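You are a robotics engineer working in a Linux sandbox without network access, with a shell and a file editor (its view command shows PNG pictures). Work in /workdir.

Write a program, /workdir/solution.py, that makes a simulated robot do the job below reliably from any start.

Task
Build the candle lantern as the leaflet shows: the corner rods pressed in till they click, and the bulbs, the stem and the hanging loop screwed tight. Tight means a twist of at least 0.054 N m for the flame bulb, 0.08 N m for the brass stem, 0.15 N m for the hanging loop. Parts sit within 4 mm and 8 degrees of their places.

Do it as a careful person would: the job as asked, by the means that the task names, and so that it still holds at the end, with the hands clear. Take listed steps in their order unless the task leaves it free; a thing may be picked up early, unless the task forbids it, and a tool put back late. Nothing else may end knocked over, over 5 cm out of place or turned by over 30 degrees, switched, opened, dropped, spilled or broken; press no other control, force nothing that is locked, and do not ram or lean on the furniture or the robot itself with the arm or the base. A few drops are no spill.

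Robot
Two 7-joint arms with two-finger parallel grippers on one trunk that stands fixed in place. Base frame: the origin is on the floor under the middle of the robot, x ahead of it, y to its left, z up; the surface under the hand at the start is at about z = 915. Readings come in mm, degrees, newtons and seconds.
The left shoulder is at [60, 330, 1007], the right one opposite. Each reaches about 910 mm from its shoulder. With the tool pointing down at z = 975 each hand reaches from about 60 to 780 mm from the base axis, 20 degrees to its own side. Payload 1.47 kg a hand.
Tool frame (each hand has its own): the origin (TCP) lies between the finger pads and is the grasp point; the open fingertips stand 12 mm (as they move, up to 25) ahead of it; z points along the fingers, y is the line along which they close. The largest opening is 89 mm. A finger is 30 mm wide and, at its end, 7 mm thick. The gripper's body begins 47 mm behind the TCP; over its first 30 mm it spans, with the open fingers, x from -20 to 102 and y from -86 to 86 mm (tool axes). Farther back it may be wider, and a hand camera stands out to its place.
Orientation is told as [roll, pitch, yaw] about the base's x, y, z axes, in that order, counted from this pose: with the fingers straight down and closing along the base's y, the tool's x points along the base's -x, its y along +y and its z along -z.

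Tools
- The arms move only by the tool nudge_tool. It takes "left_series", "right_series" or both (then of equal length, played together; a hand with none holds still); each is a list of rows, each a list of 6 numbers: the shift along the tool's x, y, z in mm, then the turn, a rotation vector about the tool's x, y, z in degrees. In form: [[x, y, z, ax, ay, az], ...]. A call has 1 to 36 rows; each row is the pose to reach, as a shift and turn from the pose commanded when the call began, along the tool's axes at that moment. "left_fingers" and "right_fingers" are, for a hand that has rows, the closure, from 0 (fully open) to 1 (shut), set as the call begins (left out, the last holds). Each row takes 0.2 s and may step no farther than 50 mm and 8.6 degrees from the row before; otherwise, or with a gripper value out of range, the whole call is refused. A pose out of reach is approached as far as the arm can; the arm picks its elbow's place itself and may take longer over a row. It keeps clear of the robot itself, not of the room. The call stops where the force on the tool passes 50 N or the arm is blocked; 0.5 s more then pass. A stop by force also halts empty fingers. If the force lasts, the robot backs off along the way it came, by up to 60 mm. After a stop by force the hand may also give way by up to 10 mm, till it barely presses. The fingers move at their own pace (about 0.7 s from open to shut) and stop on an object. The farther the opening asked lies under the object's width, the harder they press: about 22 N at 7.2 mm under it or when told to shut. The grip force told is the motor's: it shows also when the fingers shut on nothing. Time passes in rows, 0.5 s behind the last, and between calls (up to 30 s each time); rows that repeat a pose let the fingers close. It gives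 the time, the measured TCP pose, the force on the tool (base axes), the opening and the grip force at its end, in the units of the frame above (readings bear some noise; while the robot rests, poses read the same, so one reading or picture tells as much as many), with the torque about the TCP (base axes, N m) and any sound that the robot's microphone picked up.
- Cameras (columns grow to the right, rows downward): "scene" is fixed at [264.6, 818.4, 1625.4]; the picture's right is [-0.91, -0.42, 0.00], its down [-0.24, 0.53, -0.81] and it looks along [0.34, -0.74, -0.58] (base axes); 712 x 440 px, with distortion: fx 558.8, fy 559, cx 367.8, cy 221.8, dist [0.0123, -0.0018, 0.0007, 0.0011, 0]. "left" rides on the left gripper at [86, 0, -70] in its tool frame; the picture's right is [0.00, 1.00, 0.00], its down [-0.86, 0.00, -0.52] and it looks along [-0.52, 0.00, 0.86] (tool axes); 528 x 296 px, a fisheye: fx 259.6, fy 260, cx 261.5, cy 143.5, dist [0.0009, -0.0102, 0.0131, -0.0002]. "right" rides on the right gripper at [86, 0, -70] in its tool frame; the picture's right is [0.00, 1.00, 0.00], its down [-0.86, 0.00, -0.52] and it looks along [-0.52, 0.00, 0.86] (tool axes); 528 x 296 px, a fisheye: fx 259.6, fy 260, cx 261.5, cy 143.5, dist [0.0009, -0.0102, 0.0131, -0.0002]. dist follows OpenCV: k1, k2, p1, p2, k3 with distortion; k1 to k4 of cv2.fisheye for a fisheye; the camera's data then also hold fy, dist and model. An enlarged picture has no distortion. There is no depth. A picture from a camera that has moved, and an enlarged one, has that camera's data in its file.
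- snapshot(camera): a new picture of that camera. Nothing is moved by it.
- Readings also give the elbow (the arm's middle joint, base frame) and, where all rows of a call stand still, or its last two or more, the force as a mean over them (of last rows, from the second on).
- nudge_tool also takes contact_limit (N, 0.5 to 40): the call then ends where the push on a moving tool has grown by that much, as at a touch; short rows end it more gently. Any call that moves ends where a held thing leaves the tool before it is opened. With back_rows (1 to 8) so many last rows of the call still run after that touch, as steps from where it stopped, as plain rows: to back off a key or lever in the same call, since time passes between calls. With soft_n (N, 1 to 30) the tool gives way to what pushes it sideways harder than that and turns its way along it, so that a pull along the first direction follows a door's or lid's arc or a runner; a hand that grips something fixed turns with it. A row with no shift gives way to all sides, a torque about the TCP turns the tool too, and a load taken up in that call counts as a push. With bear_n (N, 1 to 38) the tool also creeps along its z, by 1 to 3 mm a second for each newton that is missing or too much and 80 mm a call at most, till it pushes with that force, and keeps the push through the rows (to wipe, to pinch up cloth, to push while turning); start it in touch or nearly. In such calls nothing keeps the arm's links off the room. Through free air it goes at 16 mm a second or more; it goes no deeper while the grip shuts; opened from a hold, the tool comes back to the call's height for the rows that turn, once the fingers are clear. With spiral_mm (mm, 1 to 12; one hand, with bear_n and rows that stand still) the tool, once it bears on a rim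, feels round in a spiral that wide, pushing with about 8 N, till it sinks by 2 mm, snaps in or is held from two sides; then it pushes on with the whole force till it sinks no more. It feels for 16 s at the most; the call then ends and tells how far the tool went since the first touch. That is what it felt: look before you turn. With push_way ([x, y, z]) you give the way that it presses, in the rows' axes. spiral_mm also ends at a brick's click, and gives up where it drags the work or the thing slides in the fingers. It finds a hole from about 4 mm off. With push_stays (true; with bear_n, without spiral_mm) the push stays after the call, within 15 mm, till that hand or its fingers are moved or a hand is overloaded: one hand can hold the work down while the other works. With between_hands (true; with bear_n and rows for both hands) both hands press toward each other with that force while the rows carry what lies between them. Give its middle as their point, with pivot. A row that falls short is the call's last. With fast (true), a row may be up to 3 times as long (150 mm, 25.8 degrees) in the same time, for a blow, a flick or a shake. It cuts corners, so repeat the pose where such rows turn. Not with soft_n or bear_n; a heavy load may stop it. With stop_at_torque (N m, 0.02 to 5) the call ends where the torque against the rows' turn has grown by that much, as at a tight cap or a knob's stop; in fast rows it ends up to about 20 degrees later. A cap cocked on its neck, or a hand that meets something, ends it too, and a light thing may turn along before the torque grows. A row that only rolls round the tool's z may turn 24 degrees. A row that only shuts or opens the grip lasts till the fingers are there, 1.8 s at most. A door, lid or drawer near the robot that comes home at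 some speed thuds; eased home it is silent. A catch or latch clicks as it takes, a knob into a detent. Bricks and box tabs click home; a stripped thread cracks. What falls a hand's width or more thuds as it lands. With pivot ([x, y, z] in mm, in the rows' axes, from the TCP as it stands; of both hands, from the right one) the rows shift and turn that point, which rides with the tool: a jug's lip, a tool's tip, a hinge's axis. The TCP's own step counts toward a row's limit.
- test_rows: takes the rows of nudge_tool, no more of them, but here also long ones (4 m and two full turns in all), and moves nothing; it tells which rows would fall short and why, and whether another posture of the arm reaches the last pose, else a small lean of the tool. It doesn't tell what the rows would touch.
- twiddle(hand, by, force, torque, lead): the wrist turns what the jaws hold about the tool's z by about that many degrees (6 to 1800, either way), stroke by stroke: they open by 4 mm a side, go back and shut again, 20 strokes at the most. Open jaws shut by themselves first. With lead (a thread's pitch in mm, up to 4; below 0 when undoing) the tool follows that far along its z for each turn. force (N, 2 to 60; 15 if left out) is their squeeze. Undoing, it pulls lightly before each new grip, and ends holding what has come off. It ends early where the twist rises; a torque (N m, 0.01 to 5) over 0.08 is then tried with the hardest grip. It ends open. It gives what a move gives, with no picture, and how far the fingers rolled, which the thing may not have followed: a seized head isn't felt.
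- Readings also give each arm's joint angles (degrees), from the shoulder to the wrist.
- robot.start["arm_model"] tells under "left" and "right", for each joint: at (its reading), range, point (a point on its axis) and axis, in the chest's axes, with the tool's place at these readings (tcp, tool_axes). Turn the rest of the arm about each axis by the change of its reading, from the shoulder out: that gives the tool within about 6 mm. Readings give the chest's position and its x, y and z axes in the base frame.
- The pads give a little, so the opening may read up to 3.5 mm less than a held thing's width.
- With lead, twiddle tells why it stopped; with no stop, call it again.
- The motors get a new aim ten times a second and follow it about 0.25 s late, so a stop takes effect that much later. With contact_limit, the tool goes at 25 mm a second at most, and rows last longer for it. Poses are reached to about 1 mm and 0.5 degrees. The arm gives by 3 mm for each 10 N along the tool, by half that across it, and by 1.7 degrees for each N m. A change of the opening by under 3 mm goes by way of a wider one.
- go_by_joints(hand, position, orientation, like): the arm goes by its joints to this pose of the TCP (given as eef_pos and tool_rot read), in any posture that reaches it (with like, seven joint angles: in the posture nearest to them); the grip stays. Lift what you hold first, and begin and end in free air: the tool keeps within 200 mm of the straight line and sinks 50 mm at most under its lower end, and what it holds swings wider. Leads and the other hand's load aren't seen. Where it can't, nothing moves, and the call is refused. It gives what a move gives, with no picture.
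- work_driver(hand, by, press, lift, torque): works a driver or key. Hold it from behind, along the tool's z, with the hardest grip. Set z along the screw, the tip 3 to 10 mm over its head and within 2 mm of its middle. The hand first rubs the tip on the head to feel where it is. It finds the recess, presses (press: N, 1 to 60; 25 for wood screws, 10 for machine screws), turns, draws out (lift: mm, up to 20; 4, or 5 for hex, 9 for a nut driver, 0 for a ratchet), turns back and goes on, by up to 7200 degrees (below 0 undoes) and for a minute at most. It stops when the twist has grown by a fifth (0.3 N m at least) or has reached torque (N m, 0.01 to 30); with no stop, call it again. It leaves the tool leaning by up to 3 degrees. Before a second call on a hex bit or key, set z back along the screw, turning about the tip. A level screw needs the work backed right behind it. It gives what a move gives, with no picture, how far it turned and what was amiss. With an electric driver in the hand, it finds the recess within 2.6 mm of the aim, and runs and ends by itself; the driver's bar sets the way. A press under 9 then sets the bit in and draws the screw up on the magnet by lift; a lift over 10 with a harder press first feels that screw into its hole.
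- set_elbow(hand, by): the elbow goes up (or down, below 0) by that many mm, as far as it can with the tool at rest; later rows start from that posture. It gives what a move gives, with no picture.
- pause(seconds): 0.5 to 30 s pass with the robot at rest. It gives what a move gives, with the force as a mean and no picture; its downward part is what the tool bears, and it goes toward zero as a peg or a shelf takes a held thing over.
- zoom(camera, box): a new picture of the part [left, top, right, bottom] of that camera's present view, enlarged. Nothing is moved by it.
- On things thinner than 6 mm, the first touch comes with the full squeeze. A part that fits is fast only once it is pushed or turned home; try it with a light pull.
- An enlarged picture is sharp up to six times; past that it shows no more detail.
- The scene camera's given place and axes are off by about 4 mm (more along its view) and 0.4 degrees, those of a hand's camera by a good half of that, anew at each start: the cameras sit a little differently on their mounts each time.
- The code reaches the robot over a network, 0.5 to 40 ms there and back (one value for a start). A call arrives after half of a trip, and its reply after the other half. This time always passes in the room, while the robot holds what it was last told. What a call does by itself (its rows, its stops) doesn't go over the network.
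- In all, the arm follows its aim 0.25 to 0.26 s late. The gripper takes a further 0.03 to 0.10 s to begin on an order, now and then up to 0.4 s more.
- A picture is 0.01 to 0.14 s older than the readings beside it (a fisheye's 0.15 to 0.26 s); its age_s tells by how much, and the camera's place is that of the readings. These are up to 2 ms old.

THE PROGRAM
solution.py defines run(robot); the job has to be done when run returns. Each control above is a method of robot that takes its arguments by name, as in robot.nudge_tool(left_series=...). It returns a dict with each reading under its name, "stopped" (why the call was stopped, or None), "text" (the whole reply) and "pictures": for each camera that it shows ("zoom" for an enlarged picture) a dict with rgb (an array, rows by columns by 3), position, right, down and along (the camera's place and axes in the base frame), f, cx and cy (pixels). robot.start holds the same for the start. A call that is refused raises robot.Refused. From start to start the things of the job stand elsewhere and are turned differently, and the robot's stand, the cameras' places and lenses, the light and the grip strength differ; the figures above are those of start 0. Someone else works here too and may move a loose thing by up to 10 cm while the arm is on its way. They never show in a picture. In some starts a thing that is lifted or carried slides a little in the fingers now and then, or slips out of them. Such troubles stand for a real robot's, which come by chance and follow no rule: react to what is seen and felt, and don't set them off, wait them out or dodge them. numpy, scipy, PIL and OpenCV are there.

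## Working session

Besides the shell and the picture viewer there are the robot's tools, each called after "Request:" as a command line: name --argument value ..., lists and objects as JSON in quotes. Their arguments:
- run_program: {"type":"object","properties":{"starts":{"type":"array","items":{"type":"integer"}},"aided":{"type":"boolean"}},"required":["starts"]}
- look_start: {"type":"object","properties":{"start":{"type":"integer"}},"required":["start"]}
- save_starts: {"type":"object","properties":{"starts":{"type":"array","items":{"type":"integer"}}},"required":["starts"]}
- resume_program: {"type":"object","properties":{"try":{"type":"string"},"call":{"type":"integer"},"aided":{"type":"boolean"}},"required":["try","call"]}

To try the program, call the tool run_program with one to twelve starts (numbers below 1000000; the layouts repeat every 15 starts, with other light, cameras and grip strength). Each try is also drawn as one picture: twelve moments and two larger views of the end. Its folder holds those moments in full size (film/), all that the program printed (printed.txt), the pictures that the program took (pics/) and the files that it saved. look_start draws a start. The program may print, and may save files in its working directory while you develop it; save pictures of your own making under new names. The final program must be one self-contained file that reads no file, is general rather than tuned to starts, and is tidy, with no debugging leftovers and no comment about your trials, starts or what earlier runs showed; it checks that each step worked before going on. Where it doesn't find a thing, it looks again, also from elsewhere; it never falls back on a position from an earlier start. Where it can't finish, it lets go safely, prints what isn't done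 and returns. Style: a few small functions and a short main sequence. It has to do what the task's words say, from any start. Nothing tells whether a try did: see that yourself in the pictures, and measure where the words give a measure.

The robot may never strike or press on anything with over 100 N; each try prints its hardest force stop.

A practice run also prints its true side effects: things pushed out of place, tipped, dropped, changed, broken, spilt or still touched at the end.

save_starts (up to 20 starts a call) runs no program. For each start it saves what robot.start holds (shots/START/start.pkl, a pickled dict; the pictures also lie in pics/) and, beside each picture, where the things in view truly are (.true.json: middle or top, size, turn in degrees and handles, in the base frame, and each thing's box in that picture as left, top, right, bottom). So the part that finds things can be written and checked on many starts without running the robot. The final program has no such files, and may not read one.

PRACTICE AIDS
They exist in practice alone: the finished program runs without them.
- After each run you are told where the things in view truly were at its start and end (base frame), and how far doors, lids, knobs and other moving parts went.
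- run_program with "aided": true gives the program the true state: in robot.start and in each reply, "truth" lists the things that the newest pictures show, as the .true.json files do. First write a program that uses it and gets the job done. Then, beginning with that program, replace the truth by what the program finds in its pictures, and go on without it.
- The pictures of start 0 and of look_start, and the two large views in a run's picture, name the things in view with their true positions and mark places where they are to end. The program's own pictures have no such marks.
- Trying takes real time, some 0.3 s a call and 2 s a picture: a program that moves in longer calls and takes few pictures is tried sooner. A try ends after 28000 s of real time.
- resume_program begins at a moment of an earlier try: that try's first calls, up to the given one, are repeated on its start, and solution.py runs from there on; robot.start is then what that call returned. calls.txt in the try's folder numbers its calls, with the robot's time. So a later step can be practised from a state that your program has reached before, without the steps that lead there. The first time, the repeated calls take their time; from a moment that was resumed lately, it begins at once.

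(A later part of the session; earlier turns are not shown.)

```bash
cd /workdir; cat src/h_pick.py
```

```text
# ---------------------------------------------------------------- taking and placing

@dataclass
class Grasp:
    """How a part is held: its width, the height on it where the pads close, how far the fingertips reach past that,
    the lowest height that they may reach, and the room to each side of the open fingers."""
    width: float
    waist: float
    depth: float
    floor: float = 2.0
    room: float = 8.0


GRASPS = {BASE: Grasp(12, 40, 14), SPACER: Grasp(29, 15, 10), CROSS: Grasp(26, 24, 8, 16, 4.5), SLEEVE: Grasp(22, 32, 12),
          BULB: Grasp(23.5, 26, 9), ROD: Grasp(12, 116, 16), STEM: Grasp(14, 132, 10), TOP: Grasp(28, 57, 4, 53),
          ROSETTE: Grasp(35, 5, 4, 1.0), LOOP: Grasp(6, 33, 11, room=10)}
SHALLOW = 10.0
PECKS = [[(0, 0), *[(radius * np.cos(angle), radius * np.sin(angle)) for angle in np.radians(angles)], (0, 0)]
         for radius, angles in ((1.7, (0, 180, 60, 240, 120, 300)), (1.7, (90, 270, 30, 210, 150, 330)), (3.1, range(0, 360, 30)))]


def grasp_pose(thing, heading, tilt):
    """The tool pose that holds a thing; heading and tilt are counted in the thing's own frame."""
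    def kept_above(floor, pose):
        return shift(z=max(floor - carry(pose, [(-15.5, 0, tip), (15.5, 0, tip)])[:, 2].min(), 0)) @ pose

    grasp, tip = GRASPS[thing.shape], fingertip(GRASPS[thing.shape].width)
    pose = aimed((0, 0, grasp.waist), heading, tilt)
    pose = kept_above(grasp.floor, pose @ shift(np.clip(24 * (thing.pose @ pose)[2, 0], -8, 8), 0, grasp.depth - tip))
    return kept_above(max(thing.bottom, TABLE) + min(grasp.floor, 2), thing.pose @ pose)


def ways_to_hold(thing):
    """The headings and tilts in which the fingers may close on a thing."""
    if not thing.lying:
        return itertools.product(range(0, 360, thing.shape.period or 15), (0, 6, -6, 12, -12, 20, -20, 28, -28, 36, -36, 45))
    upward = bearing(thing.pose[2, :2])
    return [(upward + turn, sign * tilt) for turn, sign in ((0, -1), (180, 1)) for tilt in (40, 50, 60, 75, 90)]


def ease(hand, pose, opening, lift, relief, own=None):
    """How comfortably a hand works at a pose: mostly the gap that it keeps. Below zero it is at its limit, and at -1 it cannot.
    The fingertips may come close to what the `own` relief shows."""
    slack = min(hand.slack(shift(z=lift) @ pose), hand.slack(pose), norm(hand.wrist(pose) - hand.shoulder) - hand.FOLDED)
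    winding = hand.bearings(pose)[2]
    if slack < 0 or abs(winding) > 155 or pose[2, 2] > 0.1:
        return -1.0
    points = hand.bulk(pose, opening)
    ahead = carry(inv(pose), points)[:, 2] > fingertip(opening) - 30
    gap = min(relief.gap(points), 16) if own is None else min(relief.gap(points), own.gap(points[~ahead]) + 4, 16)
    return min(gap, slack / 7 - 1) if gap < 0 or slack < 7 else 2 + gap + min(slack, 40) / 20 - abs(winding) / 100


def best_seating(hand, shape, grip, seats, lift, reliefs):
    """The handiest tool pose that puts a held shape on one of the seats, in any turn that fits: (ease, pose, seat's number)."""
    goals = [(seat @ spin(z=turn) @ inv(grip), number) for number, seat in enumerate(seats) for turn in range(0, 360, shape.period or 15)]
    return max(((ease(hand, goal, GRASPS[shape].width + 10, lift, *reliefs), goal, number) for goal, number in goals), key=lambda item: item[0])


def plan(bench, things, seats, lift, host=None, obstacles=None):
    """The best way to take one of the things to one of the seats: (merit, hand, thing, heading, tilt). Lying things go first."""
    options, placing = [(-1.0, None, None, 0, 0)], {}
    for thing in things:
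        grasp, others = GRASPS[thing.shape], obstacles or bench.besides(thing)
        at_pick = Relief(others), Relief([thing])
        at_seat = Relief([other for other in others if other is not host]), Relief([host] if host else [])
        for hand, (heading, tilt) in itertools.product(bench.hands, ways_to_hold(thing)):
            pose, way = grasp_pose(thing, heading, tilt), (hand, tilt, thing.lying)
            taking = ease(hand, pose, grasp.width + 2 * grasp.room, 45, *at_pick)
            if taking > 0 and way not in placing:
                placing[way] = best_seating(hand, thing.shape, inv(pose) @ thing.pose, seats, lift, at_seat)[0]
            if taking > 0 and placing[way] > 0:
                merit = 40 - 100 / (2 + taking) - 60 / (2 + placing[way]) - abs(tilt) / 6 - 2 * bool(tilt)
                failures = sum(norm(twist(inv(pose) @ failed)[3:]) < 40 for failed in thing.failed_grasps)
                options.append((max(merit, 0.1) * 0.7 ** failures, hand, thing, heading, tilt))
    return max(options, key=lambda option: option[0] + 25 * bool(option[2] and option[2].lying))


def locate(hand, thing, reach=12.0):
    """Measures a loose thing's pose anew from where the hand is."""
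    others = [other for other in hand.bench.besides(thing) if norm(other.middle - thing.middle) < 250]
    picture = hand.look(thing.middle, thing.shape.radius + reach + 5)
    tipping = 1.5 if thing.shape in (ROD, STEM) else 0
    pose, _ = pin_down(thing.shape, thing.pose, picture, reach, others)
    pose, share = fit(thing.shape, pose, [picture], (3, 3, 0.7 * thing.lying, tipping, tipping, 3), others=others)
    log("locate", thing.shape.name, pose, round(share, 2), pose[:2, 3] - thing.pose[:2, 3], show=(picture, [(thing.shape, pose)]))  #DBG
    if share < 0.45:
        raise Trouble(f"the {thing.shape.name} is not where it was", thing)
    thing.pose = pose


def close_on(hand, thing, goal):
    """Lowers the open fingers to the goal and shuts them; tells whether they hold the thing. For a flat one they feel for the table."""
    grasp = GRASPS[thing.shape]
    past, gentleness = (6, 3) if grasp.floor < 2 else (0, 5)
    above = hand.descend(shift(z=-past) @ goal, force=gentleness, stride=gentleness) - past
    log(" at grasp", round(above, 1), hand.read("ft_force"))  #DBG
    if above > 4.5:
        return False
    hand.settle(shift(z=above + 2.5 if past else max(above - 0.5, 0)) @ goal, 2)
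    hand.grip(max(grasp.width - 10, 0))
    return abs(hand.opening - grasp.width) < 4 and hand.read("grip_force") > 10


def take(bench, things, seats, lift, host=None):
    """Looks at one of the loose things from close by, grips it so that it can go to one of the seats, and lifts it. Gives the hand."""
    merit, hand, thing, heading, tilt = plan(bench, things, seats, lift, host)
    log("plan", things[0].shape.name, round(merit, 1), hand and hand.side, heading, tilt, thing and thing.pose)  #DBG
    if not hand:
        raise Trouble(f"no hand can take the {things[0].shape.name} to its place", things[0])
    grasp = GRASPS[thing.shape]
    opening, planned = grasp.width + 2 * grasp.room, grasp_pose(thing, heading, tilt)
    above = carry(thing.pose, thing.shape.cloud)[:, 2].max() - carry(planned, (0, 0, fingertip(opening)))[2] + 15.5 * abs(planned[2, 0]) + 6
    thing.failed_grasps.append(planned)
    hand.travel(hand.leaned(shift(z=above + 25) @ planned), max(opening, 60))
    locate(hand, thing)
    if not thing.shape.period:
        heading = bearing(thing.pose[:3, :3].T @ planned[:3, :3] @ spin(y=-tilt)[:3, 0])
    goal = grasp_pose(thing, heading, tilt)
    hand.slide(hand.leaned(shift(z=above) @ goal, 4), opening=opening)
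    hand.settle(shift(z=min(above, 45)) @ goal)
    if not close_on(hand, thing, goal):
        log("no grip", hand.opening, hand.read("grip_force"), hand.pose[:3, 3] - goal[:3, 3])  #DBG
        hand.grip(opening)
        raise Trouble(f"the fingers did not close on the {thing.shape.name}")
    grip = inv(hand.pose) @ thing.pose
    log("took", thing.shape.name, hand.side, round(tilt), "o", hand.opening, "g", hand.read("grip_force"), grip[:3, 3])  #DBG
    grip[1, 3] -= carry(grip, (0, 0, grasp.waist))[1]
    hand.load, hand.origin = Thing(thing.shape, grip), thing
    bench.loose.remove(thing)
    thing.failed_grasps.pop()
    hand.lift(45, 12)
    return hand


def measure_load(hand, pictures):
    """Finds how the held thing sits in the fingers now: it may have slid or swung between the pads, and a bulb may have rolled.
    The camera sees the loop edge-on and cannot tell a slide from a shift across, so the loop is taken to slide only;
    its sides, which look like the pads beside them, are left out."""
    def attempt(slide, turns, leeway):
        poses = [moved(shift(*slide * axis) @ held, np.r_[0, 0, 0, axes[:, :2] @ turn], waist) for turn in turns]
        pose = snap(shape, poses, pictures[:1], [axis, across][:1 + shifts], 4 + leeway / 3, 1, pads)
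        return fit(shape, pose, pictures, ((1 + leeway) * shifts, 0.3, 1 + leeway, 2.5 if shape is BULB else 0.7, leeway, 0.5), axes, waist, pads)

    shape, held = hand.load.shape, hand.pose @ hand.load.pose
    axis, waist = held[:3, 2], carry(held, (0, 0, GRASPS[shape].waist))
    shifts, pads = (False, [(gripper(4), hand.pose)]) if shape is LOOP else (True, [])
    across = unit(np.cross(hand.pose[:3, 1], axis))
    axes = np.c_[across, np.cross(axis, across), axis]
    turns = list(itertools.product(range(-15, 16, 3), range(-12, 13, 3))) if shape is BULB else [(0, swing) for swing in np.arange(-12, 12.1, 1.5)]
    pose, share = attempt(0, [(0, 0)], 1)
    slid = max((attempt(slide, turns, 3) for slide in range(7, -30, -7)), key=lambda item: item[1])
    if slid[1] > max(share + 0.04, 0.55):
        log(" slid?", round(share, 2), round(slid[1], 2), np.r_[axes.T @ (carry(pose, (0, 0, GRASPS[shape].waist)) - waist), axes.T @ twist(pose @ inv(held))[3:]])  #DBG
        pose, share = slid
    log("load", shape.name, np.r_[axes.T @ (carry(pose, (0, 0, GRASPS[shape].waist)) - waist), axes.T @ twist(pose @ inv(held))[3:]], round(share, 2), pose, show=(pictures[0], [(shape, pose)]))  #DBG
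    if share > 0.4:
        hand.load.pose = inv(hand.pose) @ pose


def ensemble(host, things):
    """One shape for a host with the parts that sit on it."""
    parts = [solid.at(thing.seat) for thing in things if thing.host is host for solid in thing.shape.solids]
    return Shape(host.shape.name, host.shape.solids + parts, host.shape.period)


def locate_host(hand, host, point, pictures):
    """Measures the pose of the lantern's base or cross anew, so that it is most exact at a point of that host.
    The cross can only turn on the base."""
    lantern, load = hand.bench.lantern, [(hand.load.shape, hand.pose @ hand.load.pose)] if hand.load else []
    sight, others = ensemble(host, lantern), [thing for thing in lantern if host not in (thing, thing.host)] + load
    pose, _ = pin_down(sight, host.pose, pictures[0], 7, others)
    pose, share = fit(sight, pose, pictures, (3, 3, 0, 0, 0, 2), others=others)
    if share < 0.35:
        log("no host", sight.name, pose, round(share, 2), show=(pictures[0], [(sight, pose)], others))  #DBG
        raise Trouble(f"the {host.shape.name} is not where it was", host.root)
    gaps = [norm(solid.edges[:, 0] - point, axis=1).min() for solid in sight.solids]
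    near, others = Shape("seat", [solid for solid, gap in zip(sight.solids, gaps) if gap < min(gaps) + 22]), [(sight, pose), *others]
    exact = snap(near, [pose], pictures[:1], np.eye(3)[:2], 3, 0.5, others)
    exact, local = fit(near, exact, pictures[:1], (2, 2, 0, 0, 0, 0), others=others, spans=(1.6, 1.0, 0.7, 0.5))
    log("host", sight.name, pose, round(share, 2), twist(inv(host.pose) @ pose)[[0, 1, 5]], "local", (exact - pose)[:2, 3], round(local, 2), show=(pictures[0], [(near, exact)], others))  #DBG
    pose = exact if local > 0.55 else pose
    host.root.pose = shift(*(pose - host.pose)[:3, 3]) @ host.root.pose
    host.pose = pose


def line_up(hand, host, seats, entry, hover):
    """Carries the held thing over one of the seats on the host and looks at both. Gives the tool pose that seats it, and the seat."""
    bench, shape = hand.bench, hand.load.shape
    reliefs = Relief(bench.besides(host)), Relief([host])
    comfort, goal, number = best_seating(hand, shape, hand.load.pose, [host.pose @ seat for seat in seats], entry + 8, reliefs)
    if comfort <= -1:
        raise Trouble(f"the {shape.name} cannot be brought to its place as it is held")
    turned_seat = inv(host.pose) @ goal @ hand.load.pose
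    hand.travel(hand.leaned(shift(z=entry + hover) @ goal, 4))
    held, mouth = hand.pose @ hand.load.pose, carry(turned_seat, (0, 0, entry))
    pictures = [hand.look(carry(held, shape.middle), shape.radius + 12), hand.look(carry(host.pose, mouth), host.shape.radius * 0.85)]
    if shape in (ROD, STEM):
        pictures.append(hand.look(held[:3, 3], 40))
    measure_load(hand, pictures if shape in (ROD, STEM) else pictures[:1])
    locate_host(hand, host, mouth, pictures[1:] + pictures[:1])
    target = host.pose @ turned_seat
    if not shape.period:
        target = target @ spin(z=bearing((inv(target) @ hand.pose @ hand.load.pose)[:3, 0]))
    return target @ inv(hand.load.pose), seats[number]


def gauge(hand, goal, entry, aside):
    """Rests the held thing on the rim beside its seat, to feel the height from which it has to sink in. Gives the corrected goal.
    What the camera has got wrong lies mostly along its line of sight."""
    rim = shift(*(aside * goal[:3, 1] + entry * UP)) @ goal
    hand.settle(shift(z=8) @ rim)
    hand.descend(shift(z=-9) @ rim, 3, 3)
    above, sight = ((hand.pose - rim) @ hand.load.pose)[2, 3], unit((goal @ (hand.load.pose - hand.camera))[:3, 3])
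    log(" gauge", above, hand.read("ft_force"))  #DBG
    hand.lift(6, 6)
    way = sight[2] * sight + 0.2 * UP
    return shift(*above * way / way[2]) @ goal


def lower(hand, goal, entry, feel):
    """Lowers the held thing toward its seat and presses it home; gives how far short of the seat it stays.
    With `feel` it feels round for the way in where it lands on a rim."""
    def short():
        return ((hand.pose - goal) @ hand.load.pose)[2, 3]

    def press_on():
        while (before := short()) > 1.5:
            hand.press(12 if entry > SHALLOW else 7, min(int(before / 3) + 5, 36), soft_n=2)
            log(" bear", ((hand.pose - goal) @ hand.load.pose)[:3, 3], hand.read("ft_force"))  #DBG
            if short() > before - 1.5:
                break

    hand.settle(shift(z=entry + 3) @ goal, 5)
    hand.descend(shift(z=-4) @ goal)
    log(" down", ((hand.pose - goal) @ hand.load.pose)[:3, 3], hand.read("ft_force"))  #DBG
    press_on()
    if feel and short() > entry - 5:
        hand.press(12, 3, spiral_mm=4)
        log(" spiral", ((hand.pose - goal) @ hand.load.pose)[:3, 3], hand.read("ft_force"))  #DBG
        press_on()
    return short()


def insert(hand, goal, entry, pecks):
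    """Puts the held thing on its seat, trying a little to each side where it does not go in; tells whether it did."""
    highest, clicks = 0.0, hand.bench.clicks
    for x, y in pecks:
        log(" peck", x, y) if x or y else None  #DBG
        short = lower(hand, shift(x, y) @ goal, entry, feel=entry > SHALLOW and not (x or y))
        if abs(short) < 2.3 or entry > SHALLOW and (short < np.clip(highest - 3, 3, 5) or hand.bench.clicks > clicks):
            return True
        highest = max(highest, short)
        hand.lift(max(entry - short, 0) + 11, 12)
    return False


def let_go(hand):
    """Opens the fingers and draws the hand back."""
    width, hand.load = GRASPS[hand.load.shape].width, None
    hand.grip(width + 10)
    hand.lift(50)


def set_down(hand, pose):
    """Puts the held thing at a pose on the table, or back into its rack."""
    bench, thing = hand.bench, hand.origin
    comfort, goal, _ = best_seating(hand, thing.shape, hand.load.pose, [pose], 45, [Relief(bench.things)])
    goal = goal if comfort > -1 else pose @ inv(hand.load.pose)
    hand.travel(hand.leaned(shift(z=45) @ goal, 4))
    if thing.shape in (ROD, STEM) and lean(pose) < 30:
        landed = any(insert(hand, goal, 31, pecks) for pecks in PECKS)
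    else:
        hand.settle(shift(z=15) @ goal)
        landed = hand.descend(shift(z=-6) @ goal, np.clip(4 - hand.read("ft_force")[2], 4, 20), 4) < 13
    if not landed:
        raise Trouble(f"the {thing.shape.name} met something where it was to be put down")
    log("set down", thing.shape.name, hand.pose @ hand.load.pose, hand.read("ft_force"))  #DBG
    thing.pose = goal @ hand.load.pose
    bench.loose.append(thing)
    let_go(hand)


def move(bench, thing, site):
    """Moves a loose thing to another place on the table."""
    hand = take(bench, [thing], [site], 45)
    set_down(hand, site)
    locate(hand, thing)
```

```bash
cd /workdir; cat src/i_steps.py
```

```text
# ---------------------------------------------------------------- screwing

@dataclass
class Thread:
    """How far a part sinks and turns till it is tight, the twist that it needs and gets (N m), the height of the TCP on it,
    and how far beside the thread it rests on a rim."""
    sink: float
    angle: float
    needs: float
    gets: float
    height: float
    rim: float


def come_over(bench, thing, height, opening):
    """Brings an upright hand round a part of the lantern, its TCP at a height on the part's axis. Gives the hand."""
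    def goal():
        point = carry(thing.pose, (0, 0, height))
        azimuth = bearing(point - hand.shoulder)
        return aimed(point, azimuth + (wrap(bearing(thing.pose[:3, 0]) - azimuth - 10, 180) + 10 if thing.shape is LOOP else 0))

    point = carry(thing.pose, (0, 0, height + 25))
    hand = max(bench.hands, key=lambda hand: min(hand.slack(aimed(point, 0)), 30) + 5 * (hand is bench.at_work))
    clear = thing.shape.high[2] - height + fingertip(opening) + 5
    hand.travel(hand.leaned(shift(z=clear + 10) @ goal(), 4), opening)
    locate_host(hand, thing.host, thing.seat[:3, 3], [hand.look(thing.middle, 0.85 * thing.host.shape.radius)])
    hand.settle(hand.leaned(shift(z=clear) @ goal(), 4))
    if hand.descend(goal()) > 4:
        raise Trouble(f"the fingers met something beside the {thing.shape.name}")
    hand.settle(goal())
    return hand


def twiddle(hand, thread):
    """Screws a round part in; gives the angle turned, and whether it ended tight."""
    turned = 0.0
    for _ in range(4):
        text = hand.act("twiddle", by=thread.angle + 200, force=15, torque=thread.gets, lead=min(360 * thread.sink / thread.angle, 4))["text"]
        turned += sum(abs(float(angle)) for angle in re.findall(r"fingers rolled: (-?[\d.]+)", text))
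        slipped = re.search(r"slip, at about ([\d.]+)", text)
        if "stopped:" in text:
            return turned, "rose to the torque" in text or bool(slipped and float(slipped[1]) > 1.2 * thread.needs)
    return turned, False


def cinch(hand, torque):
    """Turns on in steps, as far as the wrist can, till the twist is reached as the mean of some readings; tells whether it was."""
    for _ in range(30):
        held = np.mean([hand.bench.call("pause", seconds=0.5)[f"{hand.side}_moment"][2] for _ in range(8)])
        log("  twist", round(held, 3), hand.pose, hand.opening, hand.read("ft_force"))  #DBG
        if held > torque or hand.bearings(hand.pose)[2] < -120:
            break
        hand.slide(hand.aim @ spin(z=np.clip((torque - held) / 0.005, 4, 20)))
    return held > torque


def wind(hand, thread):
    """Screws a flat part in by half turns, the fingers opening wide between them; gives the angle turned, and whether it ended tight."""
    def roll(angle, step, **options):
        return hand.follow([hand.aim @ spin(z=part) for part in np.linspace(0, angle, int(abs(angle) / step) + 2)[1:]], **options)

    start, turned, tight = hand.aim[:3, 3], 0.0, False
    for _ in range(18):
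        hand.grip(0)
        if hand.opening < 3:
            break
        winding = hand.bearings(hand.pose)[2]
        stop = roll(winding + 80, 5.5, stop_at_torque=0.1)
        log("stroke", stop and stop[:60], round(turned), hand.pose, hand.read("ft_force"), hand.read("moment"))  #DBG
        tight = bool(stop) and cinch(hand, thread.gets)
        turned += winding - hand.bearings(hand.pose)[2]
        if tight:
            break
        hand.grip(50)
        roll(-180, 20)
        hand.settle(aimed(start - UP * thread.sink * turned / thread.angle, bearing(hand.pose[:3, 0])))
    hand.grip(50)
    return turned, tight


def fallen(bench, thing):
    """Counts a part of the lantern as loose again, and gives the trouble to raise."""
    bench.lantern.remove(thing)
    bench.loose.append(Thing(thing.shape, thing.pose))
    return Trouble(f"the {thing.shape.name} fell off the lantern", bench.loose[-1])


def tighten(bench, thing, thread):
    """Screws a part that stands in its thread tight. One that jams early is screwed out again."""
    hand = come_over(bench, thing, thread.height, 50 if thing.shape is LOOP else GRASPS[thing.shape].width + 16)
    turned, tight = (wind if thing.shape is LOOP else twiddle)(hand, thread)
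    thing.screwed += turned
    thing.seat = thing.seat @ spin(z=-turned)
    log("tight", thing.shape.name, tight, thing.screwed)  #DBG
    if not tight:
        raise Trouble(f"the {thing.shape.name} did not come tight") if thing.screwed else fallen(bench, thing)
    if thing.screwed < 0.5 * thread.angle:
        if thing.shape is not LOOP:
            hand.act("twiddle", by=-thing.screwed - 30, force=15, torque=2 * thread.gets, lead=-360 * thread.sink / thread.angle)
            thing.screwed = 0.0
        raise Trouble(f"the {thing.shape.name} jammed in its thread")
    thing.seat, thing.tight = thing.seat @ shift(z=-thread.sink), True
    hand.lift(55)


# ---------------------------------------------------------------- the steps

@dataclass
class Step:
    """A step of the leaflet: the part, what it goes on, its seats there, how deep it goes in, and its thread if it has one."""
    shape: Shape
    host: Shape
    seats: list
    entry: float
    thread: Thread = None


def raised(places, height):
    return [place @ shift(z=height) for place in places]


CANDLE_STEPS = [Step(SPACER, BASE, [shift(z=9)], 62), Step(CROSS, BASE, [shift(z=31)], 40), Step(SLEEVE, CROSS, raised(SOCKETS, 15), 45),
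                Step(BULB, CROSS, raised(SOCKETS, 55.2), 5, Thread(6, 880, 0.054, 0.1, 40, 6.7))]
CAGE_STEPS = [Step(ROD, BASE, raised(CORNERS, 14.7), 16), Step(STEM, BASE, [shift(z=63.8)], 7, Thread(3.8, 1450, 0.08, 0.12, 147, 5.3)),
              Step(TOP, BASE, [shift(z=165.8)], 38)]
CROWN_STEPS = [Step(ROSETTE, BASE, [shift(z=226)], 18), Step(LOOP, BASE, [shift(z=237.6)], 5.1, Thread(4, 1550, 0.15, 0.21, 46, 7))]


def free_sites(bench, thing, cost, gap, step):
    """The thing's pose, as it stands or lies, at the places where it keeps a gap from all others: cheapest first, turned in steps."""
    relief, cloud = Relief(bench.besides(thing)), carry(thing.pose, thing.shape.cloud)
    layer = relief.layers[Relief.GAPS.index(gap)]
    here = np.r_[thing.middle[:2], thing.bottom]
    within = 180 if thing.lying else thing.shape.period / 2
    turns = [spin(z=angle) @ shift(*-here) for angle in sorted(np.arange(-within, within, step), key=abs) or [0]]
    places = [np.array([x, y, TABLE]) for x, y in itertools.product(range(350, 640, 5), range(-250, 400, 5))]
    for place in sorted(places, key=lambda place: cost(place) + 0.1 * norm(place - here)):
        for turn in turns:
            points = carry(shift(*place) @ turn, cloud[::3])
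            if points[:, 0].min() > 310 and layer[relief.cells(points)].max() < TABLE:
                yield shift(*place) @ turn @ thing.pose
    raise Trouble(f"there is no free place for the {thing.shape.name}")


def spans(bench, place):
    """How far a place is from the left and from the right shoulder."""
    return [norm((place - hand.shoulder)[:2]) for hand in bench.hands]


def place_base(bench):
    """Sets the base where an upright hand can reach the top of the finished lantern."""
    def cost(place):
        left, right = spans(bench, place)
        return 3 * max(min(left, right) - 520, 0) + max(right - 560, 0) + 0.5 * max(left - 560, 0)

    base = bench.stock(BASE)[0]
    if min(spans(bench, base.pose[:3, 3])) > 530:
        move(bench, base, next(free_sites(bench, base, cost, 12, 9)))
    base.pose = frame((*base.pose[:2, 3], TABLE), bearing(base.pose[:3, 0]) * UP)
    bench.loose.remove(base)
    bench.lantern.append(base)


def relocate(bench, thing, merit, least, enough):
    """Moves a part to a place near the shoulders and away from the lantern, if one has more than the least merit."""
    def cost(place):
        return 3 * max(240 - norm(place - bench.lantern[0].middle), 0) + max(min(spans(bench, place)) - 480, 0)

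    best, sites = None, []
    for site in free_sites(bench, thing, cost, 30, 45):
        if all(norm(twist(inv(site) @ other)) > 40 for other in sites):
            sites.append(site)
            if (gain := min(merit(site), plan(bench, [thing], [site], 45)[0])) > least + 2:
                least, best = gain, site
            if least > max(enough, 20) or len(sites) == 16:
                break
    if best is not None:
        move(bench, thing, best)


def make_way(bench, thing):
    """Moves the loose neighbours away that keep the fingers from a part."""
    def merit(*ignored):
        return plan(bench, [thing], [thing.pose], 45, obstacles=bench.besides(thing, *ignored))[0]

    cloud = carry(shift(z=3) @ thing.pose, thing.shape.cloud)
    gaps = {other: Relief([other]).gap(cloud) for other in bench.loose if other is not thing and other.shape not in (ROD, STEM)}
    neighbours = sorted((other for other in gaps if gaps[other] < 30), key=gaps.get)
    for other in neighbours:
        if merit() < 12 < merit(*neighbours):
            relocate(bench, other, lambda site: 30, 0, 20)


def make_handy(bench, thing, step, obstacles, enough):
    """Moves a part to a better place where the way from its place to its seat has not enough merit among the obstacles."""
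    def merit(pose):
        return plan(bench, [Thing(thing.shape, pose)], seats, step.entry + 8, host, obstacles)[0]

    host = bench.built(step.host)[0]
    seats = [host.pose @ seat for seat in free_seats(bench, step)]
    log("room", thing.shape.name, round(merit(thing.pose), 1), norm(thing.middle - host.middle))  #DBG
    if (now := merit(thing.pose)) < enough:
        relocate(bench, thing, merit, now, enough)


def make_room(bench):
    """Moves the parts that go on last, if the cage would keep the hands from them."""
    cage = [Thing(step.shape, bench.lantern[0].pose @ seat) for step in CAGE_STEPS for seat in step.seats]
    for step in CROWN_STEPS:
        for thing in bench.stock(step.shape):
            make_handy(bench, thing, step, bench.fixtures + bench.lantern + cage, 26.5)


def click_home(hand, clicks):
    """Presses a rod till it has been heard to click; tells whether it has."""
    for force in (12, 15, 18):
        if hand.bench.clicks == clicks:
            hand.press(force, 6, soft_n=2)
    return hand.bench.clicks > clicks


def seat_load(hand, step, host, seats):
    """Puts the held part on one of the seats, looking anew and from another height where it does not go in; gives that seat."""
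    clicks = hand.bench.clicks
    for pecks, hover in zip(PECKS, (55, 35, 75) if step.shape is STEM else (22, 40, 30)):
        goal, seat = line_up(hand, host, seats, step.entry, hover)
        if step.thread:
            goal = gauge(hand, goal, step.entry, step.thread.rim)
        if insert(hand, goal, step.entry, pecks) and (step.shape is not ROD or click_home(hand, clicks)):
            return seat
        hand.lift(step.entry + 8)
    raise Trouble(f"the {step.shape.name} did not go into its place")


def seen_in_place(bench, thing):
    """Whether a part is seen on its seat, from where the hand is or else from two other sides."""
    hand, others, radius = bench.at_work, bench.besides(thing), thing.shape.radius + 30
    for winding in (None, 70, -70):
        picture = hand.look(thing.middle, radius) if winding is None else hand.view(thing.middle, radius, winding, 0, 200)
        pose = snap(thing.shape, [thing.pose], [picture], np.eye(3)[:2], 3, 1, others)
        pose, share = fit(thing.shape, pose, [picture], (2, 2, 2, 2, 2, 3), others=others)
        log("check", thing.shape.name, twist(inv(thing.pose) @ pose), round(share, 2), show=(picture, [(thing.shape, pose)], others))  #DBG
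        if share > 0.6:
            return True
    return False


def find_dropped(hand, seats, entry):
    """Looks whether the thing that a hand has just lost has fallen onto the seat below it. It is then to be taken and seated anew."""
    bench, thing, held = hand.bench, hand.origin, hand.pose @ hand.load.pose
    seat = min((seat[:3, 3] for seat in seats), key=lambda seat: norm(seat - held[:3, 3]))
    if norm((seat - held[:3, 3])[:2]) < 20:
        taken_at, thing.pose = thing.pose, held
        bench.loose.append(thing)
        let_go(hand)
        guesses = [frame(seat + height * UP, bearing(held[:3, 0]) * UP) for height in np.arange(0, entry + 4, 4)]
        thing.in_the_way = examine(bench, thing, guesses, (3, 3, 3, 3, 3, 3), bench.besides(thing))
        thing.pose = thing.pose if thing.in_the_way else taken_at


def free_seats(bench, step):
    return [seat for seat in step.seats if all(norm((seat - thing.seat)[:2, 3]) > 10 for thing in bench.built(step.shape))]


def add_part(bench, step):
    """Puts one part of a step on a free seat; gives it as built in."""
    host, seats, parts = bench.built(step.host)[0], free_seats(bench, step), supply(bench, step.shape)
    for thing in [thing for thing in parts if thing.lying or len(parts) == 1]:
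        make_way(bench, thing)
        make_handy(bench, thing, step, bench.besides(thing), 19 if thing.lying else 0)
    parts, places = supply(bench, step.shape), [host.pose @ seat for seat in seats]
    hand = take(bench, [thing for thing in parts if thing.in_the_way] or parts, places, step.entry + 8, host)
    try:
        seat = seat_load(hand, step, host, seats)
    finally:
        if hand.dropped:
            find_dropped(hand, places, step.entry)
    turn = bearing((inv(host.pose @ seat) @ hand.pose @ hand.load.pose)[:3, 0]) if step.shape is LOOP else 0
    thing = Thing(step.shape, host.pose @ seat @ spin(z=turn), host)
    bench.lantern.append(thing)
    let_go(hand)
    if not seen_in_place(bench, thing):
        if search(bench, Thing(thing.shape, thing.pose)):
            raise fallen(bench, thing)
        print(f"The {thing.shape.name} was felt to go into its place, but could not be seen there.")
    return thing


def advance(bench, step):
    """Adds one part of a step and screws it tight if it has a thread. After a trouble it goes on with the part that is not tight."""
    unscrewed = [thing for thing in bench.built(step.shape) if step.thread and not thing.tight]
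    thing = unscrewed[0] if unscrewed else add_part(bench, step)
    if step.thread:
        tighten(bench, thing, step.thread)


def to_do(bench, steps):
    """The steps that are not done, each as often as it has parts left."""
    done = [thing.shape for step in steps for thing in bench.built(step.shape) if thing.tight or not step.thread]
    return [step for step in steps for _ in step.seats[done.count(step.shape):]]


def square_cross(bench):
    """Turns the cross, which has some play on its post, back to the middle of that play."""
    base, cross = bench.lantern[0], bench.built(CROSS)[0]
    for _ in range(3):
        hand = bench.at_work
        picture = hand.view(cross.middle, 100, 0, 0, 260)
        for host in (base, cross):
            locate_host(hand, host, host.shape.high * UP, [picture])
        skew = bearing(cross.seat[:3, 0])
        log("skew", round(skew, 1))  #DBG
        if abs(skew) < 2:
            return
        hand = come_over(bench, min(bench.built(BULB), key=lambda bulb: min(spans(bench, bulb.middle))), 40, 40)
        hand.grip(GRASPS[BULB].width - 4)
        hand.settle(moved(hand.pose, np.array([0, 0, 0, 0, 0, -skew]), cross.middle))
        hand.grip(40)
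        hand.lift(55)


def empty_hands(bench):
    """Puts back what a hand still holds, counts what it lost as lying where it was taken, and draws the hand up."""
    for hand in bench.hands:
        if hand.dropped:
            bench.loose.append(hand.origin)
            hand.load = None
        elif hand.load:
            set_down(hand, hand.origin.pose)
        elif hand.read("grip_force") > 5:
            hand.grip(hand.opening + 16)
    if bench.at_work and bench.at_work.pose[2, 3] < TABLE + 320:
        bench.at_work.lift(50)


def persist(bench, action, *arguments):
    """Does something; after any trouble it frees the hands, looks for what is missing and tries again."""
    trouble = None
    for _ in range(8):
        try:
            if trouble:
                print(f"Trying again: {trouble}.")
                empty_hands(bench)
                if trouble.missing and not search(bench, trouble.missing) and trouble.missing.shape in SMALL_PARTS:
                    bench.loose.remove(trouble.missing)
            return action(bench, *arguments)
        except Trouble as latest:
            log("TROUBLE", latest)  #DBG
            trouble = latest
    raise trouble


def carry_out(bench, steps):
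    while left := to_do(bench, steps):
        persist(bench, advance, left[0])


def retire(bench):
    """Lets go safely and takes both hands away."""
    empty_hands(bench)
    for hand in sorted(bench.hands, key=lambda hand: hand is not bench.at_work):
        hand.park()


def run(robot):
    bench = Bench(robot)
    try:
        persist(bench, take_stock)
        persist(bench, place_base)
        persist(bench, make_room)
        carry_out(bench, CANDLE_STEPS)
        persist(bench, square_cross)
        for step in CROWN_STEPS:
            persist(bench, supply, step.shape)
        persist(bench, make_room)
        carry_out(bench, CAGE_STEPS + CROWN_STEPS)
        print("The lantern is built.")
    except Trouble as trouble:
        left = [step.shape.name for step in to_do(bench, CANDLE_STEPS + CAGE_STEPS + CROWN_STEPS)]
        print(f"Gave up: {trouble}. Not done: {', '.join(left)}.")
    try:
        persist(bench, retire)
    except Trouble as trouble:
        print(f"The hands are not clear: {trouble}.")
```

```bash
cd /workdir; cat fp.py; cat dbg.py; cat exp/drop.py; cat build.py; ls runs
```

```text
from dev import *
import dev
from multiprocessing import Pool
SH={v.name:v for v in vars(dev).values() if isinstance(v,Shape)}
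def cases():
    for run in sorted(os.listdir('runs')):
        if run[:3] not in('027','028','029') or not os.path.isdir(f'runs/{run}/pics'): continue
        L=open(f'runs/{run}/log.txt').read().split('\n');n=0
        for k,l in enumerate(L):
            m=re.match(r'(\d+) \d+s inspect ([a-z ]+) <([-\d.]+),([-\d.]+),([-\d.]+) y([-\d.]+) l([\d.]+)>.* ([\d.]+)$',l)
            if m:
                n+=1
                if n<=(7 if run=='029_start50' else 3): yield run,int(m[1]),m[2],list(map(float,m.groups()[2:])),any('TESTDROP' in x or 'left the tool' in x for x in L[k-2:k])
def one(c):
    run,call,name,(x,y,z,yaw,ln,old),seat=c;R=replay(run)
    if R is None:
        zs=Z(run);fs=sorted(glob.glob(f'/workdir/runs/{run}/pics/*zoom.png'),key=lambda f:int(os.path.basename(f).split('_')[0]));R={z[0]:(z,f) for z,f in zip(zs,fs)}
    ks=[k for k in sorted(R) if k<=call][-2:];pics=[pic_at(R,k) for k in ks];sh=SH[name]
    if run[:3]<'029':
        for p in pics: p.pose=p.tool@shift(-.35,0,-.7)@inv(p.tool)@p.pose
    T=[Thing(SH[n],p) for n,p in pics[1].z[7]];rng=np.random.default_rng(call);out=[]
    P=np.array([x,y,915+z]);others=[t for t in T if not(t.shape is sh and norm((t.pose[:3,3]-P)[:2])<35)]
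    if run[:3]<'029' or not seat: others=[t for t in others if t.shape is not sh or norm(t.middle-P)>60]
    if ln>60:
        # lying: direction unknown from the log, take it from the scan of the close pictures
        f=scan(sh,stances(sh,LYING[sh],2.5),pics,P[:2,None]+(-45,45),2.5,others)
        if not f: return c,'none'
        th=Thing(sh,moved(f[0][1],np.r_[rng.normal(0,3,2),0,0,0,rng.normal(0,4)],carry(f[0][1],sh.middle)));rise=20
    else:
        seats={'spacer':(9,62),'cross':(31,50),'sleeve':(46,64),'bulb':(86,27),'stem':(63.8,62),'top frame':(165.8,60),'rosette':(226,40)}
        z0,rise=seats[name] if seat else (0,20)
        th=Thing(sh,frame((x+rng.normal(0,2),y+rng.normal(0,2),915+z0),(0,0,yaw+rng.normal(0,1.5))))
    t=time.time();pose,share=find_pose(th,pics,others,rise);u=Thing(sh,pose)
    tr=true_near(pics[1].z[5],name.split()[0] if name!='top frame' else name,u.middle)
    import dbg
    return c,f"{dbg.fmt(pose)} mid {u.middle.round(1)} bottom {u.bottom-915:.1f} share {share:.2f} {time.time()-t:.0f}s true {tr and (tr['centre'],tr['tilt'])}"
if __name__=='__main__':
    with Pool(2) as p:
        for c,o in p.imap(one,list(cases())): print(c[0][2:3]+c[0][9:],c[1],c[2],c[3][2:],int(c[4]),'|',o,flush=True)
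import os,time,pickle
import numpy as np,cv2
STATE={'n':0,'t':0,'bench':None}
def fmt(v):
    if isinstance(v,np.ndarray) and v.ndim==0: v=float(v)
    if isinstance(v,np.ndarray) and v.shape==(4,4):
        return f"<{v[0,3]:.1f},{v[1,3]:.1f},{v[2,3]-915:.1f} y{np.degrees(np.arctan2(v[1,0],v[0,0])):.1f} l{np.degrees(np.arccos(np.clip(v[2,2],-1,1))):.1f}>"
    if isinstance(v,(np.ndarray,list,tuple)): return '['+' '.join(fmt(x) for x in v)+']'
    if isinstance(v,(float,np.floating)): return f'{v:.2f}'.rstrip('0').rstrip('.') if abs(v)<10 else f'{v:.1f}'.rstrip('0').rstrip('.')
    return str(v)
def log(*a,show=None):
    open('log.txt','a').write(f"{STATE['n']} {STATE['t']:.0f}s "+' '.join(fmt(x) for x in a)+'\n')
    if show:
        pic=show[0];im=pic.image.clip(0,255).astype(np.uint8)
        for (sh,po),col in zip(show[1],[(0,255,0),(255,0,255),(0,200,255)]*9):
            P,_=sh.outline(po,pic.eye,300+int(3*sh.radius));P=P[pic.shows(P,[o for o in (show[2] if len(show)>2 else []) if tuple(o)[0] is not sh])]
            for u in pic.project(P): cv2.circle(im,tuple((u*16).astype(int)),8,col,-1,cv2.LINE_AA,4)
        cv2.imwrite(f"o{STATE['n']:03d}_{a[0].strip()}.jpg",im[...,::-1])
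def trace(bench,name,args,r):
    STATE['n']+=1;STATE['t']=bench.reading['time'];STATE['bench']=bench
    x=' | '.join(l for l in r['text'].split('\n') if not l.startswith(('left_','right_','chest','time','left joints','right joints','stops so far')) and l.strip())
    x=x.replace("the force on the tool changed by as much as was asked; the commanded pose now lies on the row's line, as far along as the tool got",'touch')
    s=args.get('hand') or args.get('camera') or ('left' if 'left_series' in args else 'right' if 'right_series' in args else bench.at_work.side)
    R=bench.reading
    if s in('left','right'):
        open('trace.txt','a').write(f"{STATE['n']} {R['time']} {name} {s} rows={len(args.get(s+'_series',[]))} {({k:v for k,v in args.items() if 'series' not in k})} p={R[s+'_eef_pos']} r={R[s+'_tool_rot']} F={R[s+'_ft_force']} M={R[s+'_moment']} o={R[s+'_opening']} g={R[s+'_grip_force']} J={R[s+'_joint angles']} {x if name!='zoom' else ''}\n")
    if name not in('zoom','set_elbow') and x and not x.endswith('touch'): log('   !',name,x[:260])
    if name=='zoom':
        h=[h for h in bench.hands if h.side==s]
        if h: pickle.dump((STATE['n'],s,h[0].pose,h[0].opening,h[0].camera,r.get('truth'),h[0].load and (h[0].load.shape.name,h[0].load.pose),[(t.shape.name,t.pose) for t in bench.things]),open('zooms.pkl','ab'))


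PLANS={(600,50):dict.fromkeys('spacer cross sleeve bulb rod stem top rosette loop'.split(),'entry'),
 (616,57):dict.fromkeys('cross top rosette'.split(),'hover'),
 (519,130):dict.fromkeys('cross sleeve bulb rod stem top rosette'.split(),'lift'),
 (654,-26):dict.fromkeys('cross top'.split(),.5),
 (522,114):dict.fromkeys('cross top'.split(),.8),
 (530,119):dict.fromkeys('spacer sleeve bulb rod stem'.split(),'hover'),
 (542,41):dict(cross='entry',top='entry',spacer='lift'),
 (622,30):dict.fromkeys('cross top loop'.split(),'lift')}
PLAN={}
def drop(hand,mode):
    key=hand.load.shape.name.split()[0]
    if PLAN.get(key)!=mode: return
    del PLAN[key];load,hand.load=hand.load,None;w=GRASPS[load.shape].width
    hand.grip(w+6);hand.bench.call('pause',seconds=1.5)
    r=hand.bench.robot.snapshot(camera=hand.side)
    log('TESTDROP',key,mode,hand.pose@load.pose,[(t['centre'],t['tilt']) for t in r.get('truth',[]) if key in t['name']])
    hand.load=load;hand.grip(max(w-10,0))
_line_up,_lower,_run=line_up,lower,run
def line_up(hand,host,seats,entry,hover):
    drop(hand,'lift')
    part=PLAN.get(hand.load.shape.name.split()[0])
    if isinstance(part,float):
        p=hand.pose@hand.load.pose;d=((host.pose@seats[0])-p)[:3,3]*part
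        hand.travel(hand.leaned(shift(d[0],d[1],max(35,(host.pose@seats[0])[2,3]+entry+25-p[2,3]))@hand.pose));drop(hand,part)
    r=_line_up(hand,host,seats,entry,hover);drop(hand,'hover');return r
def lower(hand,goal,entry,feel):
    if PLAN.get(hand.load.shape.name.split()[0])=='entry':
        hand.settle(shift(z=entry+8)@goal,5);drop(hand,'entry')
    return _lower(hand,goal,entry,feel)
def run(robot):
    c=[t for t in robot.start['truth'] if t['name'].endswith('base')][0]['centre']
    PLAN.update(PLANS[min(PLANS,key=lambda k:norm(np.subtract(k,c[:2])))]);log('PLAN',PLAN);_run(robot)
import glob,sys,re
final=len(sys.argv)>1 and sys.argv[1]=='final'
s=''.join(open(f).read() for f in sorted(glob.glob('/workdir/src/*.py')))
if final: s=''.join(l for l in s.splitlines(True) if '#DBG' not in l)
else:
    s=s.replace('inv, norm = ',"import sys;sys.path.insert(0,'/workdir')\nfrom dbg import log,trace,os\ninv, norm = ",1)
    if len(sys.argv)>1: s+=open(sys.argv[1]).read()
open('/workdir/solution.py','w').write(s)
001_start0
003_start0
004_start4
005_start6
007_start1
007_start2
007_start4
008_start1
009_start4
010_start4
011_start4
012_start4
013_start4
014_start4
015_start4
016_start0
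016_start1
016_start10
016_start12
016_start2
016_start3
016_start4
016_start5
016_start6
016_start7
016_start8
016_start9
017_start11
017_start12
017_start2
017_start5
018_start11
018_start12
018_start17
018_start19
018_start2
018_start26
018_start4
018_start5
019_start0
019_start11
019_start12
019_start2
019_start3
019_start4
019_start5
019_start9
020_start45
020_start46
020_start47
020_start48
020_start49
020_start50
020_start51
020_start52
021_start0
021_start1
021_start2
021_start3
021_start45
021_start46
021_start47
021_start48
021_start49
021_start50
021_start51
021_start52
022_start0
022_start1
023_start5
024_start53
024_start54
024_start55
024_start56
024_start57
024_start58
024_start59
024_start60
025_start61
025_start62
025_start63
025_start64
025_start65
025_start66
025_start67
025_start68
026_start69
026_start70
026_start71
026_start72
026_start73
026_start74
026_start78
026_start81
027_start105
027_start107
027_start108
027_start111
027_start113
027_start114
027_start115
027_start118
028_start120
028_start121
028_start122
028_start123
028_start124
028_start125
028_start126
028_start127
029_start45
029_start46
029_start47
029_start48
029_start49
029_start50
029_start51
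029_start52
```

```bash
cd /workdir; cat mock.py; cat dev.py; cat pk.py
```

```text
import sys,pickle,time,json,glob,os
import numpy as np
import solution as S
from solution import *
import dbg
OUT=[]
def log(*a,**k):
    if a[0] in('plan','TROUBLE','room','set down','tight') and a[0] in SHOW: OUT.append(' '.join(dbg.fmt(x) for x in a))
SHOW=('plan','TROUBLE','room','set down')
S.log=log;S.trace=lambda *a:None
class Robot:
    class Refused(Exception):pass
    def __init__(s,n):
        s.start=pickle.load(open(f'shots/{n}/start.pkl','rb'));s.r=dict(s.start);s.b=None;s.n=0
    def nudge_tool(s,**k):
        side='left' if 'left_series' in k else 'right';h=s.b.hands[side=='right'];rows=k[side+'_series'];assert 0<len(rows)<=36
        prev=np.eye(4)
        for r in rows:
            p=frame(r[:3],r[3:]);d=twist(inv(prev)@p);prev=p
            assert norm(d[:3])<=50 and (norm(d[3:])<=8.6 or (norm(d[3:5])<.1 and norm(d[3:])<24)),(d,)
        p=h.pose@p;stop=None
        if 'contact_limit' in k: p=shift(z={'gauge':9,'lower':4}.get(sys._getframe(5).f_code.co_name,2))@p
        if h.slack(p)<-3: OUT.append(f'REACH {h.slack(p):.0f} {side} {dbg.fmt(p)} '+'<'.join(sys._getframe(i).f_code.co_name for i in range(3,7)))
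        s.r[side+'_eef_pos']=p[:3,3];s.r[side+'_tool_rot']=Rotation.from_matrix(p[:3,:3]*(-1,1,-1)).as_euler('xyz',degrees=True);s.r[side+'_joint angles']=[0]*7
        if side+'_fingers' in k:
            o=np.interp(k[side+'_fingers'],(0,.4,.65,.85,1),(89,52.7,31.2,12.7,0));f=sys._getframe(4).f_code.co_name if len(rows)==2 else ''
            g=sys._getframe(4).f_locals
            if f=='close_on': s.r[side+'_opening']=g['grasp'].width;s.r[side+'_grip_force']=22
            else: s.r[side+'_opening']=max(o,6);s.r[side+'_grip_force']=0
        if 'stop_at_torque' in k:
            s.n+=1;stop='torque' if s.n>8 else None
        s.r['stopped']=stop;s.r['text']='heard: snap';return s.r
    def zoom(s,**k): return dict(s.r,pictures={'zoom':dict(s.start['pictures']['left'],rgb=np.zeros((4,4,3)))})
    def twiddle(s,**k): return dict(s.r,text=f"fingers rolled: {k['by']-200}\nstopped: the twist at the wrist rose to the torque asked for")
    def pause(s,**k): return dict(s.r,left_moment=[0,0,.3],right_moment=[0,0,.3])
S.fit=lambda shape,pose,*a,**k:(pose,.9);S.pin_down=S.fit;S.snap=lambda shape,poses,*a,**k:poses[0]
SH={v.name:v for v in vars(S).values() if isinstance(v,Shape)}
def stock(bench):
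    bench.robot.b=bench;h=open(f'runs/{RUN}/zooms.pkl','rb')
    while len((z:=pickle.load(h))[7])<23: pass
    T=[Thing(SH[n],p) for n,p in z[7]];bench.fixtures=[t for t in T if t.shape not in GRASPS];bench.loose=[t for t in T if t.shape in GRASPS]
S.take_stock=stock
for RUN in sys.argv[1:]:
    N=int(RUN.split('start')[1]);OUT.clear();t=time.time();run(Robot(N%15));print('==',N,round(time.time()-t),'s')
    print('; '.join(o.replace('plan ','').split(' <')[0] if o.startswith('plan') else o for o in OUT if not o.startswith('room')))
import glob,json,time,pickle,sys,os
def log(*a,**k):
    import dbg;print(" ".join(dbg.fmt(x) for x in a))
for _f in sorted(glob.glob('/workdir/src/*.py')): exec(compile(open(_f).read(),_f,'exec'))
from PIL import Image
np.set_printoptions(precision=2,suppress=True,linewidth=170)
def load(f,corr=np.eye(4)):
    d=json.load(open(f[:-4]+'.json'));d['rgb']=np.array(Image.open(f).convert('RGB'));G=np.eye(4);G[:3,:3]=np.array([d['right'],d['down'],d['along']]).T;G[:3,3]=d['position'];p=Picture(d,G@corr);p.given=G;p.rgb=d['rgb'];p.name=f;return p
def zooms(run): return [load(f) for f in sorted(glob.glob(f'/workdir/runs/{run}*/pics/*zoom.png'))]
def overlay(pic,items,s=1.0,n=500,others=()):
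    im=cv2.resize(getattr(pic,'rgb',pic.image.astype(np.uint8)),None,fx=s,fy=s,interpolation=cv2.INTER_CUBIC)
    for sh,po in items:
        P,_=sh.outline(po,pic.eye,n);P=P[pic.shows(P,others)]
        for u in (pic.project(P)+.5)*s-.5: cv2.circle(im,tuple((u*16).astype(int)),8,(0,255,0),-1,cv2.LINE_AA,4)
    return im
def sheet(ims,out='/workdir/v/a.png',cols=3):
    h=max(i.shape[0] for i in ims);w=max(i.shape[1] for i in ims)
    ims=[np.pad(i,((0,h-i.shape[0]),(0,w-i.shape[1]),(0,0))) for i in ims]
    while len(ims)%cols:ims.append(ims[0]*0)
    Image.fromarray(np.vstack([np.hstack(ims[i:i+cols]) for i in range(0,len(ims),cols)])).save(out)
def side(pc,o,w,h,s):
    d=np.array(o[:2])-pc.eye[:2];d/=np.linalg.norm(d);e=np.array([d[1],-d[0],0])
    u,z=np.meshgrid(np.arange(-w*s,w*s)/s,np.arange(h[1]*s,h[0]*s,-1)/s)
    P=np.array([o[0],o[1],915])+u[...,None]*e+z[...,None]*[0,0,1]
    g=pc.project(P).astype(np.float32);im=cv2.remap(pc.rgb,g[...,0],g[...,1],cv2.INTER_CUBIC)
    st=5 if s>4 else 20
    for k in range(h[0],h[1]):
        if k%st==0: cv2.line(im,(0,int((h[1]-k)*s)),(im.shape[1],int((h[1]-k)*s)),(0,160,255),1);cv2.putText(im,str(k),(2,int((h[1]-k)*s)-2),0,.4,(255,0,0))
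    for k in range(-w,w):
        if k%st==0: cv2.line(im,(int((k+w)*s),0),(int((k+w)*s),im.shape[0]),(0,160,255),1)
    return im
def ray(pc,u): return pc.pose[:3,:3]@np.append((np.asarray(u,float)-pc.centre)/pc.focal,1)
def onz(pc,u,z):
    d=ray(pc,u);return pc.eye+d*(z-pc.eye[2])/d[2]
def tri(obs):
    M=np.zeros((3,3));b=np.zeros(3)
    for pc,u in obs:
        d=unit(ray(pc,u));m=np.eye(3)-np.outer(d,d);M+=m;b+=m@pc.eye
    return np.linalg.solve(M,b)
def Z(run):
    f=open(f'/workdir/runs/{run}/zooms.pkl','rb');o=[]
    while 1:
        try:o.append(pickle.load(f))
        except EOFError:return o
SHAPES={s.name:s for s in (BASE,SPACER,CROSS,SLEEVE,BULB,ROD,STEM,TOP,ROSETTE,LOOP,ROD_RACK,BULB_RACK,LEAFLET)}
def true_near(tr,name,p):
    c=[t for t in tr or [] if name.split()[-1] in t['name']]
    return min(c,key=lambda t:norm(np.array(t['centre'])-p)) if c else None
def replay(run):
    zs=Z(run);fs=sorted(glob.glob(f'/workdir/runs/{run}/pics/*zoom.png'),key=lambda f:int(os.path.basename(f).split('_')[0]))
    return {z[0]:(z,f) for z,f in zip([z for z in zs],fs)} if len(zs)==len(fs) else print('count',len(zs),len(fs))
def pic_at(R,n):
    z,f=R[n];p=load(f);p.z=z
    if isinstance(z[4],tuple):
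        p.tool=inv(z[4][0])@z[2];p.pose=p.tool@old_cam(R,z[1])
    else: p.tool=z[2];p.pose=z[2]@z[4]
    p.blockers=[(gripper(round(z[3])),p.tool)];return p
_C={}
def old_cam(R,side):
    z,f=next(R[k] for k in sorted(R) if R[k][0][1]==side)
    if f not in _C:
        p=load(f,);p.pose=CAMERA
        s=snap(Fingertips,[np.eye(4)],p,np.eye(3),7.7,.7);s,sh=fit(Fingertips,s,[p],(3,3,3,.1,.1,.1),spans=(1.6,1,.7,.5));assert sh>.85
        _C[f]=inv(s)@CAMERA
    return _C[f]
def calls(run):
    import ast;o={}
    for l in open(f'/workdir/runs/{run}/trace.txt'):
        n=int(l.split()[0]);g=lambda k:np.array(ast.literal_eval(re.search(' '+k+r'=(\[.*?\])',l)[1]))
        P=frame(g('p'));P[:3,:3]=Rotation.from_euler('xyz',g('r'),degrees=True).as_matrix()*(-1,1,-1)
        o[n]=dict(pose=P,F=g('F'),M=g('M'),line=l,name=l.split()[2],side=l.split()[3])
    return o
import sys,glob,re
for f in sorted(glob.glob(f'runs/{sys.argv[1]}_start*/log.txt')):
    o=[];cur=None
    for l in open(f):
        w=l.split()
        if w[2]=='took': cur=[w[3][:4],0,0,0];o.append(cur)
        if cur and w[2]=='peck': cur[1]+=1
        if cur and w[2]=='spiral': cur[2]+=1
        if cur and w[2]=='load': cur[3]+=1
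        if w[2]=='TROUBLE': o.append(['!!'+' '.join(w[3:])[:50],0,0,0])
    print(f.split('/')[1],' '.join(c[0]+(f'(p{c[1]})' if c[1] else '')+(f'(s{c[2]})' if c[2] else '')+(f'(l{c[3]})' if c[3]>1 else '') for c in o), w[1])
```

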